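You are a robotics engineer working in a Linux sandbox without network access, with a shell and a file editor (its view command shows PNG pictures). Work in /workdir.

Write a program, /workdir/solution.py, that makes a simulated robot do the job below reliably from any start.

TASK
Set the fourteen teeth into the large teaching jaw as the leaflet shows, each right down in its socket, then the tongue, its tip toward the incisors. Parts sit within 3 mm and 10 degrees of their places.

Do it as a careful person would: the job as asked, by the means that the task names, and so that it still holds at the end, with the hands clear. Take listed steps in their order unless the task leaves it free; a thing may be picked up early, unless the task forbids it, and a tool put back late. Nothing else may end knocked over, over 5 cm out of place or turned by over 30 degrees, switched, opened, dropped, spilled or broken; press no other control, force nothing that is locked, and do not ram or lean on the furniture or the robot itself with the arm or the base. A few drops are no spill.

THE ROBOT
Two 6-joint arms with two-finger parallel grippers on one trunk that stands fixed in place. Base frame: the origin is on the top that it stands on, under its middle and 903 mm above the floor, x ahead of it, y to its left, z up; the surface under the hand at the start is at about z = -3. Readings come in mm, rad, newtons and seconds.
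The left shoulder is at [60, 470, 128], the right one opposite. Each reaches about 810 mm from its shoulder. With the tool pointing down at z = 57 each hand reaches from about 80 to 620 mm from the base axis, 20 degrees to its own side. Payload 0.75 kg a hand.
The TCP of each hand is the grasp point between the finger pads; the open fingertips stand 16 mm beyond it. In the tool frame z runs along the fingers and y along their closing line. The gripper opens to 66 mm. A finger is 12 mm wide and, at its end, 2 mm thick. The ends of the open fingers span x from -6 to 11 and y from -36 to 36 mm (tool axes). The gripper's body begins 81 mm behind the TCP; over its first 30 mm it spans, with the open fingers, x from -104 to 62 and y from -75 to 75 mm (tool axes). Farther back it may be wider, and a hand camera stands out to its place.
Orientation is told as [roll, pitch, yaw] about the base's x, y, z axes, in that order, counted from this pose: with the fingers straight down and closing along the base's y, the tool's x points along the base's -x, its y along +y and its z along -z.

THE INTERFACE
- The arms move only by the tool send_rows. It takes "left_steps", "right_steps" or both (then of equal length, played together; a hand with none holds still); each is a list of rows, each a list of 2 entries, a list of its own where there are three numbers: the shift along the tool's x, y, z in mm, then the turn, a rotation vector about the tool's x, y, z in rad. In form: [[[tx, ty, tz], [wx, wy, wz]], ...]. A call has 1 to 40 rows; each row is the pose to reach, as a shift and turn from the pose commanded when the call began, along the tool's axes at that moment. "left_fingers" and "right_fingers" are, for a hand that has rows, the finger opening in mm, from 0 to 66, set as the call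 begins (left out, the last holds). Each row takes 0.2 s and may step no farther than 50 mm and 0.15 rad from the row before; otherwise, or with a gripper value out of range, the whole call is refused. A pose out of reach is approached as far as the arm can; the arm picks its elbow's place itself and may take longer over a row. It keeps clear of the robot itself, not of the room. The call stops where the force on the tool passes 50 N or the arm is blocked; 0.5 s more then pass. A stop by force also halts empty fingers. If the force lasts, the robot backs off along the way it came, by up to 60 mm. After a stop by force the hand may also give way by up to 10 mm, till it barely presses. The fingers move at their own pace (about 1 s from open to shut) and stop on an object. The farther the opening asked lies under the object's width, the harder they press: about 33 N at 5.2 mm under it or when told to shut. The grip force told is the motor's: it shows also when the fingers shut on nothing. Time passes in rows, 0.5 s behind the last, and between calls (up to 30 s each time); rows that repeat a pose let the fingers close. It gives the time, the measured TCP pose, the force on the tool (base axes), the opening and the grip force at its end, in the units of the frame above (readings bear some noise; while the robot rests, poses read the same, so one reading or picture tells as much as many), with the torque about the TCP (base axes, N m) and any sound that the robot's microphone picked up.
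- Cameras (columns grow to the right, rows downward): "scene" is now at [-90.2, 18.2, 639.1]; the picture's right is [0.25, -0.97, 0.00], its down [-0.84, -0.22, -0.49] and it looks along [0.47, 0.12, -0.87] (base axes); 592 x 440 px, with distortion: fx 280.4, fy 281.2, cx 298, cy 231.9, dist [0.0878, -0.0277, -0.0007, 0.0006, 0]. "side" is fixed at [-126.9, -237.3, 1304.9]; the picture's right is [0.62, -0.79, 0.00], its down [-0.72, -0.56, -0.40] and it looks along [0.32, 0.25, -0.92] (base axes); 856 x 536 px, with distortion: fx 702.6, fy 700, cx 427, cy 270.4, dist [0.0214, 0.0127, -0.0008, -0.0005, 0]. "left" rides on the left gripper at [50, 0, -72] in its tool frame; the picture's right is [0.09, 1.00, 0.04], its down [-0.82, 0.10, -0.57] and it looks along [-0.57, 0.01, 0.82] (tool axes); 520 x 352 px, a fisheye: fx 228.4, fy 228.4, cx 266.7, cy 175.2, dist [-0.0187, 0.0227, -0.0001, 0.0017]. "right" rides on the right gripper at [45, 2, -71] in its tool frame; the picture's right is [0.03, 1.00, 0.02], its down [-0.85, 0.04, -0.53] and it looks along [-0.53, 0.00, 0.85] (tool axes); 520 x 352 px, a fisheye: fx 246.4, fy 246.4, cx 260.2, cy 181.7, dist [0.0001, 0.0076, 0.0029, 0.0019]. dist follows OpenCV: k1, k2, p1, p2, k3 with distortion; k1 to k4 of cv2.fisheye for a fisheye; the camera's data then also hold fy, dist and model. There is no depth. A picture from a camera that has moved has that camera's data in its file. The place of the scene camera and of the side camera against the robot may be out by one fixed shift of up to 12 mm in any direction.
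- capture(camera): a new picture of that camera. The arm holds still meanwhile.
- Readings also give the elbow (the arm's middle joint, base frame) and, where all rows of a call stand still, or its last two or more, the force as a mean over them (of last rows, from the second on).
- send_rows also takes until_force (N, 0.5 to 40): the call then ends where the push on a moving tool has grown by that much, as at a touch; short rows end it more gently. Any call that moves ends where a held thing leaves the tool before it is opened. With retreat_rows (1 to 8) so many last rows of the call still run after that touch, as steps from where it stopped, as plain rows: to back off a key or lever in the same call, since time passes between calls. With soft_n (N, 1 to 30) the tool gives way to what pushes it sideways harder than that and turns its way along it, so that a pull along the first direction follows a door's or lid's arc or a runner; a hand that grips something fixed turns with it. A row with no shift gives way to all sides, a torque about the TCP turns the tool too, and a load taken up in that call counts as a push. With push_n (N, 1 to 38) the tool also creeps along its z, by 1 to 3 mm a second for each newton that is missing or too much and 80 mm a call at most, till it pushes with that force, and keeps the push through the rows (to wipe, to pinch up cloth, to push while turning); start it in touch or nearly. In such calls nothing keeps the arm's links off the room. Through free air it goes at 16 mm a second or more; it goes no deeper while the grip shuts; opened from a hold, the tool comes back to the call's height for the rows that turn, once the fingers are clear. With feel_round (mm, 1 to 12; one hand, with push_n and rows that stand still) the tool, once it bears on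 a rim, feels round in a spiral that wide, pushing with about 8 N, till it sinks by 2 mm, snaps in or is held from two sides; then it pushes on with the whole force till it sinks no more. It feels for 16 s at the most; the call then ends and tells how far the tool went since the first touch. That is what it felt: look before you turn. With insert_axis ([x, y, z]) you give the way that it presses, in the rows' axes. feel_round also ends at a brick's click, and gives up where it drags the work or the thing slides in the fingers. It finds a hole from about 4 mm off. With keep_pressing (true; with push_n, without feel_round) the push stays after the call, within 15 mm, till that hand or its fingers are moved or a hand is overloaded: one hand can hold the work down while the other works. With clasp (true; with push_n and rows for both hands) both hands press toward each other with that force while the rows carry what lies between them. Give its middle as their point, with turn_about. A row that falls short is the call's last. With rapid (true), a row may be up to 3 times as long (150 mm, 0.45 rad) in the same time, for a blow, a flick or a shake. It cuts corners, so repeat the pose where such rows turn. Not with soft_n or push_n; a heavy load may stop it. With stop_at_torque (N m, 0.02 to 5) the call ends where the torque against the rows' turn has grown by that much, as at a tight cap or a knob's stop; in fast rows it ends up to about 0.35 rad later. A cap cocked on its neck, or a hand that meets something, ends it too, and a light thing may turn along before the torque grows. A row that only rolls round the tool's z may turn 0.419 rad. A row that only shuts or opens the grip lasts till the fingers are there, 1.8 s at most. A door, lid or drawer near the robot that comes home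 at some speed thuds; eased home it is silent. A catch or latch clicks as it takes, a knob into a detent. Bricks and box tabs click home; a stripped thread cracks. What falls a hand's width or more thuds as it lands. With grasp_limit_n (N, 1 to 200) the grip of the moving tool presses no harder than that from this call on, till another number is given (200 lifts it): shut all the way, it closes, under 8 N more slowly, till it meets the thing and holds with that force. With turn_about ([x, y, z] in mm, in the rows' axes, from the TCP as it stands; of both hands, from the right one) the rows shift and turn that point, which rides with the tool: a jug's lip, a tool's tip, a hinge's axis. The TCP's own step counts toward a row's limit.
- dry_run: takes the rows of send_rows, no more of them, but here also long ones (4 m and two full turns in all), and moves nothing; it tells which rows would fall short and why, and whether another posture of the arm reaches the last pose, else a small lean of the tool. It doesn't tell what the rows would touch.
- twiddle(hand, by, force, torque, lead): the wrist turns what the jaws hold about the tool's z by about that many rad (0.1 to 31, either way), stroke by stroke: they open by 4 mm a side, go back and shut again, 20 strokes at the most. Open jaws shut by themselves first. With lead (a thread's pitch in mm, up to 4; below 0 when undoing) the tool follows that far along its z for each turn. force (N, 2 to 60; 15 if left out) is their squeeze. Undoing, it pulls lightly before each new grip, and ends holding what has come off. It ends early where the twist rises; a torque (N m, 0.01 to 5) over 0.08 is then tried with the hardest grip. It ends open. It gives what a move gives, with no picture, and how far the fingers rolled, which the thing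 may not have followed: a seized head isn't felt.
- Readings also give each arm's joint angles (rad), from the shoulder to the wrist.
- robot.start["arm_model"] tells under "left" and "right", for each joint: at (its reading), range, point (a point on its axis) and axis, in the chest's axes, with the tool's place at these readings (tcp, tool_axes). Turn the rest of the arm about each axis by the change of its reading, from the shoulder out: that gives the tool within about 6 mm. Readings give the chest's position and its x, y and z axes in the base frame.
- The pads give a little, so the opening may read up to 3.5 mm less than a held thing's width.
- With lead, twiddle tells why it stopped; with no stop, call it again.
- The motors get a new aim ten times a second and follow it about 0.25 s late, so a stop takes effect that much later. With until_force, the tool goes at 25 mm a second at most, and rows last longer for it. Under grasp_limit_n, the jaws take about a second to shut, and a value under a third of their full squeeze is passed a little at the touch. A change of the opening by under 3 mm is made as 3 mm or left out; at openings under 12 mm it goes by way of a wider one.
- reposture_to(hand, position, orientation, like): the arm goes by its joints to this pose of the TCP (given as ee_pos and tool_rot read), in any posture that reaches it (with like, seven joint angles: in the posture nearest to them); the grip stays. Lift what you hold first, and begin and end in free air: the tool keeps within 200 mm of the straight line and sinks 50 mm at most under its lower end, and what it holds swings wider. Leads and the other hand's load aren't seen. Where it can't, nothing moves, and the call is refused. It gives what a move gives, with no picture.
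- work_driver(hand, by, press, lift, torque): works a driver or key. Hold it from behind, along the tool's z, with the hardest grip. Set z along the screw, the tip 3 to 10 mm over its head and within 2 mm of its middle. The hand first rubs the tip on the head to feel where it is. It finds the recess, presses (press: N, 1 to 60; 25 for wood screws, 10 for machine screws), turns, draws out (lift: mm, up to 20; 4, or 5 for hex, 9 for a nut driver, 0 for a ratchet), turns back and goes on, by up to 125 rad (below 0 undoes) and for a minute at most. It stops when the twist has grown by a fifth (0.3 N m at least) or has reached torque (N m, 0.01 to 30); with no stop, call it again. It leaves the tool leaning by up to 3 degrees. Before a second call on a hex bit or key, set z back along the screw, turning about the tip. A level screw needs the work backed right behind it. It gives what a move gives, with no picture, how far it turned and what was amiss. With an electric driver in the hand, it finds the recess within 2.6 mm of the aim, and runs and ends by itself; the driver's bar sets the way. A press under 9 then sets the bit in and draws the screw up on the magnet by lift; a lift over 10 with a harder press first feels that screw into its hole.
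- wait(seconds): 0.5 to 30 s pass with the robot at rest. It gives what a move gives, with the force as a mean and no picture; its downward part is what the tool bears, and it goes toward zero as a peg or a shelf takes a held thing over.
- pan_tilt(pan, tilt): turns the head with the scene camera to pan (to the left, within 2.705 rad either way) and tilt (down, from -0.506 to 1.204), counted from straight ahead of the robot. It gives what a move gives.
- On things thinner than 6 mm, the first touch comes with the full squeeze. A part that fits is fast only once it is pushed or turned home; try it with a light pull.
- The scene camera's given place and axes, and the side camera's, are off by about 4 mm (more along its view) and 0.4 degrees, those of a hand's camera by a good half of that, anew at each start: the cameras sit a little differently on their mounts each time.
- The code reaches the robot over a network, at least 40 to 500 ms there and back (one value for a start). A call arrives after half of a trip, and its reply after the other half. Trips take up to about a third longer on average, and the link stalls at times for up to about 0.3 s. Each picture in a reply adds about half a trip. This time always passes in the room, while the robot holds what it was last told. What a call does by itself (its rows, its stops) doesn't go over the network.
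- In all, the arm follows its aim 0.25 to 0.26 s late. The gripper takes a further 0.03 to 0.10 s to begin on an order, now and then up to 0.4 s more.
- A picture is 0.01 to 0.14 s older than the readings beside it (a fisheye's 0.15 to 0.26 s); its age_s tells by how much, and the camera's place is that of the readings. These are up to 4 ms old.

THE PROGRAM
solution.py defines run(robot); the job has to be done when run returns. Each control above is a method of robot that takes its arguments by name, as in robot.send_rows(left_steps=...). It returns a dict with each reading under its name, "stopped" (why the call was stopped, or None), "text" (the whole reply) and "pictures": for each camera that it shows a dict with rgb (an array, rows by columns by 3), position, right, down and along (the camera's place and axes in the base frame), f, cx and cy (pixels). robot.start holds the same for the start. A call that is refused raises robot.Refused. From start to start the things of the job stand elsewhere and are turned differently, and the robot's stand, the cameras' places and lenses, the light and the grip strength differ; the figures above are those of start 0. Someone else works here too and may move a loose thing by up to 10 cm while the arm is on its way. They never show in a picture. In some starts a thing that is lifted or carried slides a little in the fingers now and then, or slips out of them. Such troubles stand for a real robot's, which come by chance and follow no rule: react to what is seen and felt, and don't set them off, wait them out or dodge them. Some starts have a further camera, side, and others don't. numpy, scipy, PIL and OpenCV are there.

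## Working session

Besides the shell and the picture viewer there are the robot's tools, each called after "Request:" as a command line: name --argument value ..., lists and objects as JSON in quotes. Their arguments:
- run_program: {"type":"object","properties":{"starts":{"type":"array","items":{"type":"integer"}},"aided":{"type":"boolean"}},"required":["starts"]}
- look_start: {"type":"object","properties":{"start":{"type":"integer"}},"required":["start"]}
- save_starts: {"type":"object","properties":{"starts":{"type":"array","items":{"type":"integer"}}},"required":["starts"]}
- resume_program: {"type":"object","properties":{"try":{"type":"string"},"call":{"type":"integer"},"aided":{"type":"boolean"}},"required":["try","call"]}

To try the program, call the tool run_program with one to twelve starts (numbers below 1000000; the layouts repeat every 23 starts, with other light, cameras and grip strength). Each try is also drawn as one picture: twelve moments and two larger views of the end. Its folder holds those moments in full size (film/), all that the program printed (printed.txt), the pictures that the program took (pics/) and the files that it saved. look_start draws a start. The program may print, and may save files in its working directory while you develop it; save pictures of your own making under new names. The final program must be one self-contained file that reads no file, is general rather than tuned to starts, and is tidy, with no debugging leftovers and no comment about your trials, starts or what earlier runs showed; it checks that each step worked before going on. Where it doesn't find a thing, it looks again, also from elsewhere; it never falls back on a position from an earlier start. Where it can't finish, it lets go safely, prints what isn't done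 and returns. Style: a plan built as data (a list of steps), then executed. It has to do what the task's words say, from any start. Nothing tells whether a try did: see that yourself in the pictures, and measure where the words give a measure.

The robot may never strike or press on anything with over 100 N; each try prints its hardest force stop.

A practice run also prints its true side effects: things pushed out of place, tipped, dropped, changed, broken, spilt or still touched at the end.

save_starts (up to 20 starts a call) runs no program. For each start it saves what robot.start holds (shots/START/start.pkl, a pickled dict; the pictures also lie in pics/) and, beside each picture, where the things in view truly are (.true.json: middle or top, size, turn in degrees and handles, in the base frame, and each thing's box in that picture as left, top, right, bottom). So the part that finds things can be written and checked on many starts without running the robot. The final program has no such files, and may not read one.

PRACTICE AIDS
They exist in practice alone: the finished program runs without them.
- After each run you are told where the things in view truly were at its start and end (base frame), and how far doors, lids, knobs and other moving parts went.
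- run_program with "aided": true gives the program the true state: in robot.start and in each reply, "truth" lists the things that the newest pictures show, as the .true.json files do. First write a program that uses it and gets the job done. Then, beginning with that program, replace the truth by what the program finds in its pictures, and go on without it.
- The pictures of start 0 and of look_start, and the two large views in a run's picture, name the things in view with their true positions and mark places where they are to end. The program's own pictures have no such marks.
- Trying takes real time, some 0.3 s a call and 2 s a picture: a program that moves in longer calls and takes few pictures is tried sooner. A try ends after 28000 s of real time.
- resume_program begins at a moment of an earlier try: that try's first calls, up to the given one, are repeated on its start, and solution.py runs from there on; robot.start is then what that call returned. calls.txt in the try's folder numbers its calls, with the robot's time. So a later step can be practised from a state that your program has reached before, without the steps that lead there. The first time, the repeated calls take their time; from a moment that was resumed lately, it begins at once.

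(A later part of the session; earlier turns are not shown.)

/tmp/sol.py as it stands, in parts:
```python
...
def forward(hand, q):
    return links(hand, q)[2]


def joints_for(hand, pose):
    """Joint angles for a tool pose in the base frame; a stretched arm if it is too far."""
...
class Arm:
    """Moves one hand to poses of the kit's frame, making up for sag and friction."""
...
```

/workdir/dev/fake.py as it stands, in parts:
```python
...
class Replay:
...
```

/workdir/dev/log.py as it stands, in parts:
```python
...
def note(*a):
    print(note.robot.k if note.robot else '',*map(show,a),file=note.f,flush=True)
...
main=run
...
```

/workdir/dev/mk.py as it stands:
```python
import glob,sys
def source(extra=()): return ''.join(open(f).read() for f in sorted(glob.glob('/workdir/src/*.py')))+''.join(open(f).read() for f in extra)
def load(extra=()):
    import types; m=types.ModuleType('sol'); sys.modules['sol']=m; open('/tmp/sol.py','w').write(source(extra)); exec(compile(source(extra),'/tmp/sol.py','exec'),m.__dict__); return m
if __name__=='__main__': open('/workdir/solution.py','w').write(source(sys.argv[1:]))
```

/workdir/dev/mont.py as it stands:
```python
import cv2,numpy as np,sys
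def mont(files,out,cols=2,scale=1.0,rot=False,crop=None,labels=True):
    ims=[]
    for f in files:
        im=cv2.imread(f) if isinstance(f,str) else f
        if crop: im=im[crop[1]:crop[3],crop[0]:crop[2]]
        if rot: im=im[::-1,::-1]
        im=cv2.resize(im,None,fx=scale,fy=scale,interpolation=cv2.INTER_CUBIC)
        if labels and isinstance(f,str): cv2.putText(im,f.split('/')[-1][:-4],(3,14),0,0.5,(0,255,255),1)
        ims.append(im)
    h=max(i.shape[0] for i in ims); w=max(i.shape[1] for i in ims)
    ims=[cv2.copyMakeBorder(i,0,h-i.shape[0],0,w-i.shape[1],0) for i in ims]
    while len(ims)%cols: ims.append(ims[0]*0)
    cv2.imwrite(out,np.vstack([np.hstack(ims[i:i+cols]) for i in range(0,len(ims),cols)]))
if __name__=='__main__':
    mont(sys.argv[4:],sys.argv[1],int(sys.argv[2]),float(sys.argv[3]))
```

```bash
cd /workdir && cat > dev/brief.py <<'EOF'
"""brief.py run_dir [all]: one line for each move"""
import sys,re
num=lambda l:[float(x) for x in re.findall(r'-?[\d.]+',l.split('[')[1])]
for d in [a for a in sys.argv[1:] if a!='all']:
    L=open(d+'/notes.txt').read().splitlines(); blocks=[[]]
    for l in L:
        if ' == ' in l: blocks.append([])
        blocks[-1].append(l)
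    print('#####',d,len(blocks)-1,'moves'); old=set()
    for b in blocks:
        out=[]; odd=False; over=b is blocks[0]
        for l in b:
            w=l.split(); k=w[1]
            if k=='==': out.append(re.sub(r'\[(-?\d+)\.\d (-?\d+)\.\d .*?\]',r'\1,\2',l).replace('.00','').replace(' tilt ','').replace(' == ',' ').replace(' to ',' >'))
            elif k=='stock':
                P=re.findall(r'\w+\(.*?\)',l); key=lambda p:(p[:3],[float(x) for x in p[4:].split()[:3]])
                near=lambda p,S:any(key(p)[0]==key(q)[0] and max(abs(a-b) for a,b in zip(key(p)[1],key(q)[1]))<3 for q in S)
                seated=lambda p:(66<key(p)[1][2]<76 or p[:3]=='ton' and 43<key(p)[1][2]<49) and int(p.split()[3][1:])<5
                new=[p for p in P if (old and not near(p,old) and not seated(p)) or (not old and (int(p.split()[3][1:])>4 or float(p.split()[4][1:-1])<.66))]; old=set(P)
                if new or w[3]!='15' or any('FAILED' in o for o in out): out.append(f'\n     {w[0]} stock v{w[2]} n{w[3]} '+' '.join(new)); odd=True
            elif k=='confirm':
                if not over: out.append(f'c{w[4][1:]}/{w[5]}'+(f'~{w[6]}' if float(w[6])>1.5 else '')); odd|=float(w[4])<.55 or (float(w[6])>2 and '>table' not in out[0])
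                elif (float(w[4])<=.5 or float(w[6])>2.5) and int(w[5])>=20: out.append(f'weak:{w[2][:3]}{w[4]}/{w[5]}~{w[6]}'); odd=True
            elif k=='inspect':
                v=num(l); big=max(map(abs,v[:3]))>2 or max(map(abs,v[3:]))>3
                out.append(f'I{w[2][1:]}'+('['+l.split('[')[1] if big or 'all' in sys.argv else '')); odd|=big or float(w[2])<.6
            elif k=='track': out.append(f't{w[2][1:]}'+(f'~{w[4]}' if float(w[4])>1.2 else '')); odd|=float(w[2])<.5 or float(w[4])>1.8
            elif k=='closed': e=float(w[3])+1.3-float(w[4]); out.append(f'w{e:.1f}/{w[2]}'); odd|=abs(e)>1.5 or float(w[2])>3
            elif k=='entered':
                v=num(l); e=(v[0],v[1],v[2]-v[6]+7)
                if max(map(abs,e))>3 or 'all' in sys.argv: out.append('e[%.1f %.1f %.1f]'%e); odd=True
            elif k=='pressed': last=l.split('pressed ')[1]
            elif k=='left':
                over=True; v=num(l); big=max(map(abs,v[:3]))>1.5 or max(map(abs,v[3:]))>5
                if big and '>table' not in out[0]: out.append('p'+last+' L['+l.split('[')[1]); odd=True
            else: out.append(l); odd=True; over|=k=='FAILED'
        if odd or 'all' in sys.argv: print(' '.join(out))
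EOF
python3 dev/brief.py runs/016_start0 runs/016_start16 all | cut -c1-260
```

```text
##### runs/016_start0 17 moves

     41 stock v16 n15 pre(22 -180 3 t81 m0.75)
41 mol(-226 116 41 t0 m0.80) left y10 >seat -75,17 2.65 c.96/71 c.74/80 w0.1/0.57 I.75[-1.6 -0.0 1.9|-0 1 0] t.76 e[0.8 -0.9 0.5] t.65 c.86/101
81 mol(-270 146 33 t1 m0.75) left y10 >seat -81,50 2.61 c.87/71 c.71/81 w0.1/1.07 I.77[-1.3 0.1 1.7|0 0 0] t.77 e[0.6 0.4 -0.2] t.65 c.76/95
116 mol(206 -11 40 t1 m0.81) right y10 >seat 75,17 2.66 c.77/71 c.84/83 w0.1/1.03 I.78[-0.4 -0.0 0.1|1 1 0] t.73 e[-0.9 -0.8 -0.4] t.69 c.77/107
153 mol(-205 13 41 t1 m0.85) left y40 >seat 81,50 4.49 c.78/85 c.75/102 w0.1/0.53 I.78[0.2 0.1 0.1|0 1 -1] t.64 e[0.1 -0.0 -1.9] t.69 c.66/83
187 pre(-135 121 46 t0 m0.78) left y10 >seat -56,-28 2.65 c.89/58 c.79/81 w0.1/0.50 I.85[-1.3 -0.1 2.4|-0 -0 0] t.82 e[-0.3 -0.3 0.9] t.82 c.85/78
223 pre(178 -151 38 t0 m0.76) right y10 >seat 56,-28 2.71 c.93/65 c.84/86 w0.1/0.48 I.77[-0.3 -0.2 0.3|-0 -1 0] t.81 e[-0.1 -0.1 0.0] t.83 c.87/86
259 pre(-239 -145 37 t1 m0.67) left y10 >seat -66,-8 2.82 c.86/58 c.86/81 w-0.0/1.35 I.86[0.0 -0.1 1.6|-0 -0 -0] t.77 e[-0.7 0.6 -0.3] t.91 c.91/40
293 pre(22 -180 3 t81 m0.75) right rough90 >table 269,-191 20.77 c.82/109 c.77/110 w0.3/1.01 c.80/186~3.22
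315 pre(227 -190 3 t80 m0) right x40 >holder 250,9 11.38 c.81/91 c.80/106 w0.2/0.89 I.77[0.4 -0.1 -0.7|-1 0 1] t.66 e[-0.2 -0.4 -0.5] t.76 c.83/117
346 pre(250 10 48 t1 m0.76) right y10 >seat 66,-8 2.86 c.92/57 c.87/69 w0.1/0.58 I.79[-0.2 0.0 -0.4|-1 -1 0] t.74 e[-0.5 -0.9 0.0] t.85 c.86/47
378 can(-224 -47 53 t0 m0.68) left y-0 >seat -42,-45 3.40 c.94/44 c.79/72 w0.0/0.40 I.88[-0.2 0.0 -0.1|-1 -1 0] t.84 e[-0.4 0.5 -1.9] t.84 c.89/40
408 can(151 -83 52 t0 m0.75) right y-0 >seat 42,-45 3.89 c.80/48 c.73/78 w0.2/0.88 I.88[0.1 0.0 -2.7|0 -1 0] t.83 e[-0.2 -0.2 1.6] t.93 c.87/46
444 inc(-239 41 44 t0 m0.70) left x10 >seat -9,-61 3.02 c.91/46 c.73/72 w0.0/1.61 I.87[-0.6 0.1 0.4|-1 -1 0] t.71 e[0.4 0.4 -1.1] t.89 c.71/52~2.17 p[0.0 -0.1 -1.5|-0 0 0] 1.90 L[-0.4 0.6 -2.0|-3 0 1]
477 inc(-170 -101 46 t0 m0.74) left y-0 >seat 9,-61 3.23 c.83/32 c.69/54 w0.7/0.83 I.84[-0.1 0.3 0.1|1 1 -1] t.85 e[1.2 0.9 -3.0] t.86 c.88/47
511 inc(151 -48 43 t0 m0.75) right y10 >seat 26,-56 3.60 c.89/50 c.78/76 w-0.1/1.17 I.86[0.3 0.1 -0.6|-1 -1 0] t.81 e[0.5 0.3 0.6] t.89 c.93/28
545 inc(232 -63 43 t1 m0.74) right y10 >seat -26,-56 4 c.91/51 c.76/81 w-0.1/0.96 I.87[-0.3 -0.0 0.2|1 -0 -0] t.78 e[1.6 -1.2 -4.2] t.78 c.94/24
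595 ton(211 85 31 t1 m0.74) right y30 >seat 0,38 4.60 c.80/50 c.76/61 w-0.3/0.93 I.69[0.5 -0.1 0.4|-0 -1 -0] t.73~1.36 e[0.7 -0.6 -1.5] t.77 c.80/123
##### runs/016_start16 18 moves

     41 stock v16 n15 pre(-17 168 1 t83 m0.77)
41 mol(215 10 41 t1 m0.83) right y-0 >seat 75,17 2.62 c.94/70 c.85/78 w-0.1/2.08 I.84[-0.6 0.0 0.1|1 -1 0] t.84 e[-0.3 -1.2 -0.6] t.80 c.79/112
73 mol(-170 85 44 t0 m0.81) left y20 >seat -75,17 2.96 c.78/62 c.79/72 w-0.1/1.43 I.78[-0.1 -0.1 1.3|-1 -0 0] t.72 e[1.1 -0.3 -0.7] t.68 c.71/100
104 mol(-194 -4 40 t1 m0.81) left y20 >seat -81,50 3.31 c.88/65 c.80/75 w-0.1/0.58 I.79[-0.4 -0.2 0.8|2 0 -1] t.71~1.96 e[-0.8 1.1 -0.9] t.73 c.70/93
145 mol(-283 -150 33 t1 m0.74) left y10 >holder -170,-38 8.39 c.95/71 c.80/80 w-0.1/0.73 I.79[-0.3 -0.2 0.1|-1 1 -0] t.76 e[0.5 1.2 0.3] t.73 c.90/113
177 mol(-170 -38 43 t1 m0.73) right y20 >seat 81,50 2.91 c.87/60 c.84/62 w-0.1/0.63 I.78[0.2 0.0 -1.5|-2 -1 0] t.71 e[0.5 -0.0 0.9] t.66 c.75/95
213 pre(69 -122 45 t0 m0.78) right y10 >seat 56,-28 2.65 c.87/67 c.80/85 w-0.1/0.39 I.84[-0.5 0.1 0.3|-1 -1 1] t.81 e[0.8 -0.1 -1.0] t.83 c.81/88
245 pre(169 -147 38 t0 m0.74) right y10 >seat -56,-28 2.77 c.89/67 c.84/86 w-0.1/0.55 I.78[-1.2 -0.0 0.9|1 0 0] t.68 e[-1.1 -0.3 -3.1] t.80 c.84/82
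282 pre(-271 148 37 t1 m0.72) left y10 >seat -66,-8 3.33 c.81/62 c.76/83 w-0.1/1.27 I.81[0.1 -0.0 0.7|1 0 -1] t.78 e[-1.0 -1.5 -1.5] t.81 c.84/49
323 pre(-17 168 1 t83 m0.77) right rough-100 >table -29,-191 18.50 c.75/98 c.76/103 w-0.2/0.59 c.75/173~2.24
346 pre(14 -190 2 t81 m0) right y60 >seat 66,-8 7.88 c.75/103 c.68/110 w-0.1/1.15 I.64[0.4 -0.1 -0.3|-0 -0 1] I.66[-0.5 -0.2 -1.1|-1 -0 1] t.52 e[1.0 0.1 -1.3] t.44 372 hitch I.66[0.4 -0.1 0.2|-0 0 0] t.61 e[0.5 -0.0 0.5] t.49 c.85/18
396 can(170 -101 56 t0 m0.73) right y-0 >seat 42,-45 3.43 c.90/42 c.88/62 w0.0/1.29 I.81[-0.4 -0.1 0.5|1 -0 1] t.80 e[0.3 -1.9 0.2] t.94 c.87/40
431 can(-228 -25 53 t1 m0.76) left y-0 >seat -42,-45 4.62 c.89/46 c.89/72 w0.0/0.89 I.87[0.1 -0.1 0.2|1 -1 -0] t.84~1.97 458 hitch I.87[0.3 -0.1 -1.1|-0 -1 0] 463 replanned holder t.90 e[-0.6 -0.5 -0.7] t.93 c.89/75
480 can(-250 -39 55 t1 m0.93) left y-0 >seat -42,-45 4.60 c.95/39 c.94/62 w0.0/1.17 I.87[-0.6 -0.1 0.4|1 -1 -0] t.87 e[0.2 -0.0 -0.9] t.77 c.84/56
512 inc(170 -45 47 t0 m0.73) right x10 >seat 9,-61 3.03 c.96/45 c.93/70 w-0.2/0.91 I.81[1.0 -0.1 -1.0|-1 -2 -0] t.72 e[0.3 -1.0 0.3] t.74 c.85/56
545 inc(253 -65 44 t1 m0.72) right y-0 >seat -9,-61 3.30 c.94/45 c.76/75 w-0.0/1.06 I.85[-0.0 0.2 -0.2|1 -0 -0] t.94 e[0.5 -1.0 -2.0] t.79 c.89/52
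584 inc(-170 -101 46 t0 m0.77) right y10 >seat -26,-56 3.78 c.93/46 c.85/69 w-0.0/1.60 I.86[-0.3 0.1 -0.4|2 -1 -1] t.71 e[-0.5 -0.1 0.9] t.90 c.92/26
619 inc(-277 14 44 t0 m0.77) left y20 >seat 26,-56 4.67 c.92/52 c.91/90 w-0.0/1.76 I.87[0.2 -0.1 -0.4|2 -0 -1] t.86 e[-0.9 -0.8 5.7] 638 hitch I.85[-0.2 -0.1 0.0|-1 0 -0] t.86 e[1.0 -0.5 -2.3] t.74 c.96/17
674 ton(212 86 31 t1 m0.82) right y-0 >seat 0,38 2.63 c.78/70 c.76/70 w-0.5/1.08 I.71[-0.4 0.2 0.1|-1 3 -1] t.83 e[-0.0 -1.0 1.5] t.80 c.80/140
```

```bash
cd /workdir && export OMP_NUM_THREADS=1 && cat > dev/t29.py <<'EOF'
"""replay and keep all arm moves"""
import sys,pickle; sys.path.insert(0,'dev')
import mk; from fake import Replay
import numpy as np
d=sys.argv[1]
S=mk.load(['dev/log.py']); r=S.note.robot=Replay(d); S.note.f=open('/dev/null','w')
recs=[]; cur={}
osend=S.Arm.send; ofollow=S.Arm.follow
def send(self,aims,fingers=None,**o):
    q0=self.q; a0=S.joints_for(self.hand,self.aim); w0=self.opening; ok=osend(self,aims,fingers,**o)
    recs.append(dict(k=r.k,hand=self.hand,q0=q0,q1=self.q,a0=a0,aims=np.array([S.joints_for(self.hand,a) for a in aims]),dw=self.opening-w0,sense=self.sense.copy(),ll=self.learned_lag.copy(),F=self.reply[self.hand+'_contact_force'],ok=ok,**cur)); cur.clear(); return ok
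def follow(self,path,fingers=None,in_air=True,**o):
    cur.update(goal=np.array(path[-1]),air=in_air); return ofollow(self,path,fingers,in_air,**o)
S.Arm.send=send; S.Arm.follow=follow
try: S.main(r)
except StopIteration as e: print(e)
pickle.dump(recs,open(d+'/moves.pkl','wb')); print(len(recs),r.k)
EOF
python3 dev/t29.py runs/016_start0 & python3 dev/t29.py runs/016_start16; wait
cat > dev/t30.py <<'EOF'
from hh import *
np.set_printoptions(precision=0,formatter={'float':lambda x:'%4.0f'%x})
M=pickle.load(open(sys.argv[1]+'/moves.pkl','rb'))
for m in M:
    if int(sys.argv[2])<=m['k']<=int(sys.argv[3]) and 'goal' in m:
        h=m['hand']; e=forward(h,m['q1'])[:3,3]-forward(h,m['goal'])[:3,3]
        print(m['k'],len(m['aims']),'want',1000*(m['goal']-m['q0']),'got',1000*(m['q1']-m['q0']),'q-aim',1000*(m['q1']-m['aims'][-1]),'err %.1f %.1f %.1f'%tuple(e),'Fz %.0f'%m['F'][2])
EOF
python3 dev/t30.py runs/016_start16 447 458; python3 dev/t30.py runs/016_start16 632 638;  python3 dev/t30.py runs/016_start0 560 572
```

```text
463 647
520 727
447 26 want [-905 -121 -617 -895 1138 1283] got [-911 -126 -612 -892 1137 1278] q-aim [   2    8   19    5    1   -9] err -1.0 -1.0 -0.8 Fz -3
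448 29 want [-222  255 -693  -20  404 -2534] got [-222  259 -703  -22  401 -2535] q-aim [   5    9    6   -1   -2    5] err 1.1 -1.6 0.7 Fz 2
450 6 want [   1  -38  199    0 -136    5] got [  -2  -30  177   -1 -128   -0] q-aim [   2   42  -18   -1   10   -6] err 2.8 -0.9 2.3 Fz 2
452 2 want [  -1  -16   45   12  -28    1] got [  -3   -9   37   10  -28    1] q-aim [   4   43   -8   -3    5   -3] err 1.6 -0.7 -1.3 Fz 1
453 2 want [   1   -7    9    2   -1    0] got [   0   -3    5   -0   -3   -2] q-aim [   4   43   -6   -3    3   -4] err 1.4 -0.4 -1.4 Fz 2
454 2 want [   1   -4    3    2    2    2] got [   0   -1    2    4    5    1] q-aim [   4   44   -6    0    3   -4] err -0.0 0.4 -1.3 Fz 0
455 2 want [   1   -3    2   -3   -3    2] got [  -2   -7    9   -3   -9   -0] q-aim [   2   38    3    1   -1   -5] err 1.6 0.9 -0.3 Fz 2
456 2 want [   3    4   -7   -0    6    2] got [   1   12  -14   -3   11    3] q-aim [  -5   14    7   -2    6   -3] err 1.6 0.7 -2.7 Fz -2
457 2 want [   2   -8    7    3   -5   -1] got [   3   -1    4   -1   -4    1] q-aim [  -3   47   -5   -5    4   -2] err 0.4 -0.1 -3.1 Fz -2
458 2 want [  -1   -7    3    4   -1   -2] got [  -1    3   -7    2    8   -1] q-aim [  -3   53  -13   -4   12    7] err 0.2 0.3 -2.9 Fz -2
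633 26 want [-902 -112 -630 -902 1141 1295] got [-907 -122 -622 -897 1138 1292] q-aim [   4    6   20    5   -1   -6] err -2.1 -0.2 -0.3 Fz -2
634 18 want [-146  172 -471  -75  -55 -1292] got [-145  186 -501  -75  -50 -1301] q-aim [   4   19  -10    3   11    1] err 1.2 -3.8 1.8 Fz -1
636 6 want [  -1   -7  131    1  -97   15] got [  -0   -5  137   -1 -103   13] q-aim [   5   35    8    1    1   -7] err -0.5 -0.2 -2.9 Fz 1
638 4 want [   2    1   32  -10  -33    7] got [   0   -4   25   -9  -27    7] q-aim [  -4   28   -3    3   10   -5] err 1.0 -0.1 5.7 Fz 1
560 27 want [-967 -319 -463 -865 1128 1241] got [-966 -319 -464 -864 1128 1243] q-aim [   2   10   19    5   -2   -9] err -0.1 -0.4 0.4 Fz -3
561 21 want [-182  327 -773   16  259 -1312] got [-183  332 -778   18  263 -1315] q-aim [   3   12   15   -0    1    4] err 0.2 0.0 -2.0 Fz -4
563 6 want [   1   -4  115   -1 -101    2] got [   0   -4  107    4 -102    7] q-aim [   3   38   -7    4    6   -2] err 0.0 1.7 2.6 Fz 1
565 2 want [   5    1   17  -18   -9   -4] got [   4   -4   19  -16  -13   -5] q-aim [  -5   34    0    3    3    5] err 0.4 0.3 1.8 Fz 1
566 2 want [   1    4   -2   -1    4    1] got [   0   -0    2   -2   -4   -1] q-aim [  -5    4   23    2   -9    4] err 0.7 0.6 1.3 Fz -1
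567 2 want [   0    4   -4    1    8    2] got [  -0    2   -2    0    2   -0] q-aim [  -5    4   22    2  -10   -7] err 0.9 0.4 0.8 Fz 2
568 2 want [   1    3   -2    1    6    2] got [   2    8   -3   -3   10    2] q-aim [  -3   11   20   -1   -3   -6] err -0.2 -0.6 -2.7 Fz -2
569 2 want [  -1   -5    1    3   -4   -0] got [  -0  -16    7    3  -20   -1] q-aim [  -4   27   26   -1  -11   -7] err 0.7 2.2 5.0 Fz 1
570 2 want [  -1   11   -6    0   17    1] got [   1    8   -2    1   15    2] q-aim [  -3    4   25   -0   -7   -5] err -1.0 0.0 0.8 Fz -0
571 2 want [  -1    4   -4   -1    2   -1] got [   0    0    0    0    0    0] q-aim [  -3    3   26   -0   -7   -5] err -1.0 0.0 0.8 Fz -1
572 4 want [  -1    2   32   -1  -34   -1] got [   0    7   37    1  -33    0] q-aim [  -3   10    3    0    2   -5] err -1.5 -0.5 -4.2 Fz 1
```

```bash
cd /workdir && ls && ls src dev runs && wc -l src/*.py && cat dev/mk.py && cat dev/log.py
```

```text
dev
pics
runs
shots
solution.py
src
start0
summ.py
v
dev:
bb.py
brief.py
cam.py
ed.py
ex1.py
ex2.py
ex3.py
ex4.py
exbase.py
fake.py
hh.py
kin.py
kit0.py
log.py
mk.py
mont.py
plot.py
rp.py
src_012
t1.py
t10.py
t11.py
t12.py
t13.py
t14.py
t15.py
t16.py
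t17.py
t18.py
t19.py
t2.py
t20.py
t21.py
t22.py
t23.py
t24.py
t25.py
t26.py
t27.py
t28.py
t29.py
t3.py
t30.py
t4.py
t5.py
t6.py
t7.py
t8.py
t9.py
track.py
truth.py
x1.py
x2.py
x3.py
x4.py

runs:
003_start2
004_start15
005_start15
006_start15
008_start15
009_start0
009_start12
009_start14
009_start16
009_start19
009_start8
010_start0
010_start12
010_start19
011_start0
012_start0
012_start14
012_start15
012_start8
013_start15
014_start15
015_start0
015_start16
016_start0
016_start16

src:
a_geometry.py
b_camera.py
c_kit.py
d_gripper.py
e_parts.py
f_seeing.py
g_motion.py
h_bench.py
i_planner.py
j_job.py
  148 src/a_geometry.py
  100 src/b_camera.py
  296 src/c_kit.py
   80 src/d_gripper.py
   65 src/e_parts.py
  291 src/f_seeing.py
  171 src/g_motion.py
  291 src/h_bench.py
  183 src/i_planner.py
  260 src/j_job.py
 1885 total
import glob,sys
def source(extra=()): return ''.join(open(f).read() for f in sorted(glob.glob('/workdir/src/*.py')))+''.join(open(f).read() for f in extra)
def load(extra=()):
    import types; m=types.ModuleType('sol'); sys.modules['sol']=m; open('/tmp/sol.py','w').write(source(extra)); exec(compile(source(extra),'/tmp/sol.py','exec'),m.__dict__); return m
if __name__=='__main__': open('/workdir/solution.py','w').write(source(sys.argv[1:]))


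# ======== development only
import pickle, time, traceback
np.set_printoptions(precision=1, suppress=True, linewidth=200)
ALWAYS=True
class Logged:
    def __init__(s, robot):
        s.r=robot; s.start=robot.start; s.Refused=robot.Refused; s.k=0; s.t0=time.time()
        s.f=open('log.pkl','wb'); pickle.dump(('start',{},s.start),s.f)
    def __getattr__(s, name):
        def call(**kw):
            s.k+=1
            try: r=getattr(s.r,name)(**kw)
            except s.Refused as e:
                pickle.dump((name,kw,str(e)),s.f); s.f.flush(); note('REFUSED',name,str(e)); raise
            pickle.dump((name,kw,r),s.f); s.f.flush(); s.last=r
            if r.get('stopped'): note('STOPPED',name,r['stopped'])
            return r
        return call
def show(x):
    if isinstance(x,Part): return '%s(%.0f %.0f %.0f t%.0f m%.2f)'%(x.kind[:3],*x.middle,degrees_between(x.pose[:3,2],UP),x.match)
    if isinstance(x,np.ndarray) and x.shape==(4,4): return '[%.1f %.1f %.1f|%.0f %.0f %.0f]'%(*x[:3,3],*np.degrees(rotvec(x[:3,:3])))
    if isinstance(x,(float,np.floating)): return '%.2f'%x
    return str(x)
def note(*a):
    print(note.robot.k if note.robot else '',*map(show,a),file=note.f,flush=True)
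note.robot=None; note.f=None
main=run
def run(robot):
    robot=note.robot=Logged(robot); note.f=open('notes.txt','w')
    try: main(robot)
    except Exception: traceback.print_exc()
    print('real',round(time.time()-robot.t0),'cpu',round(time.process_time()))
```

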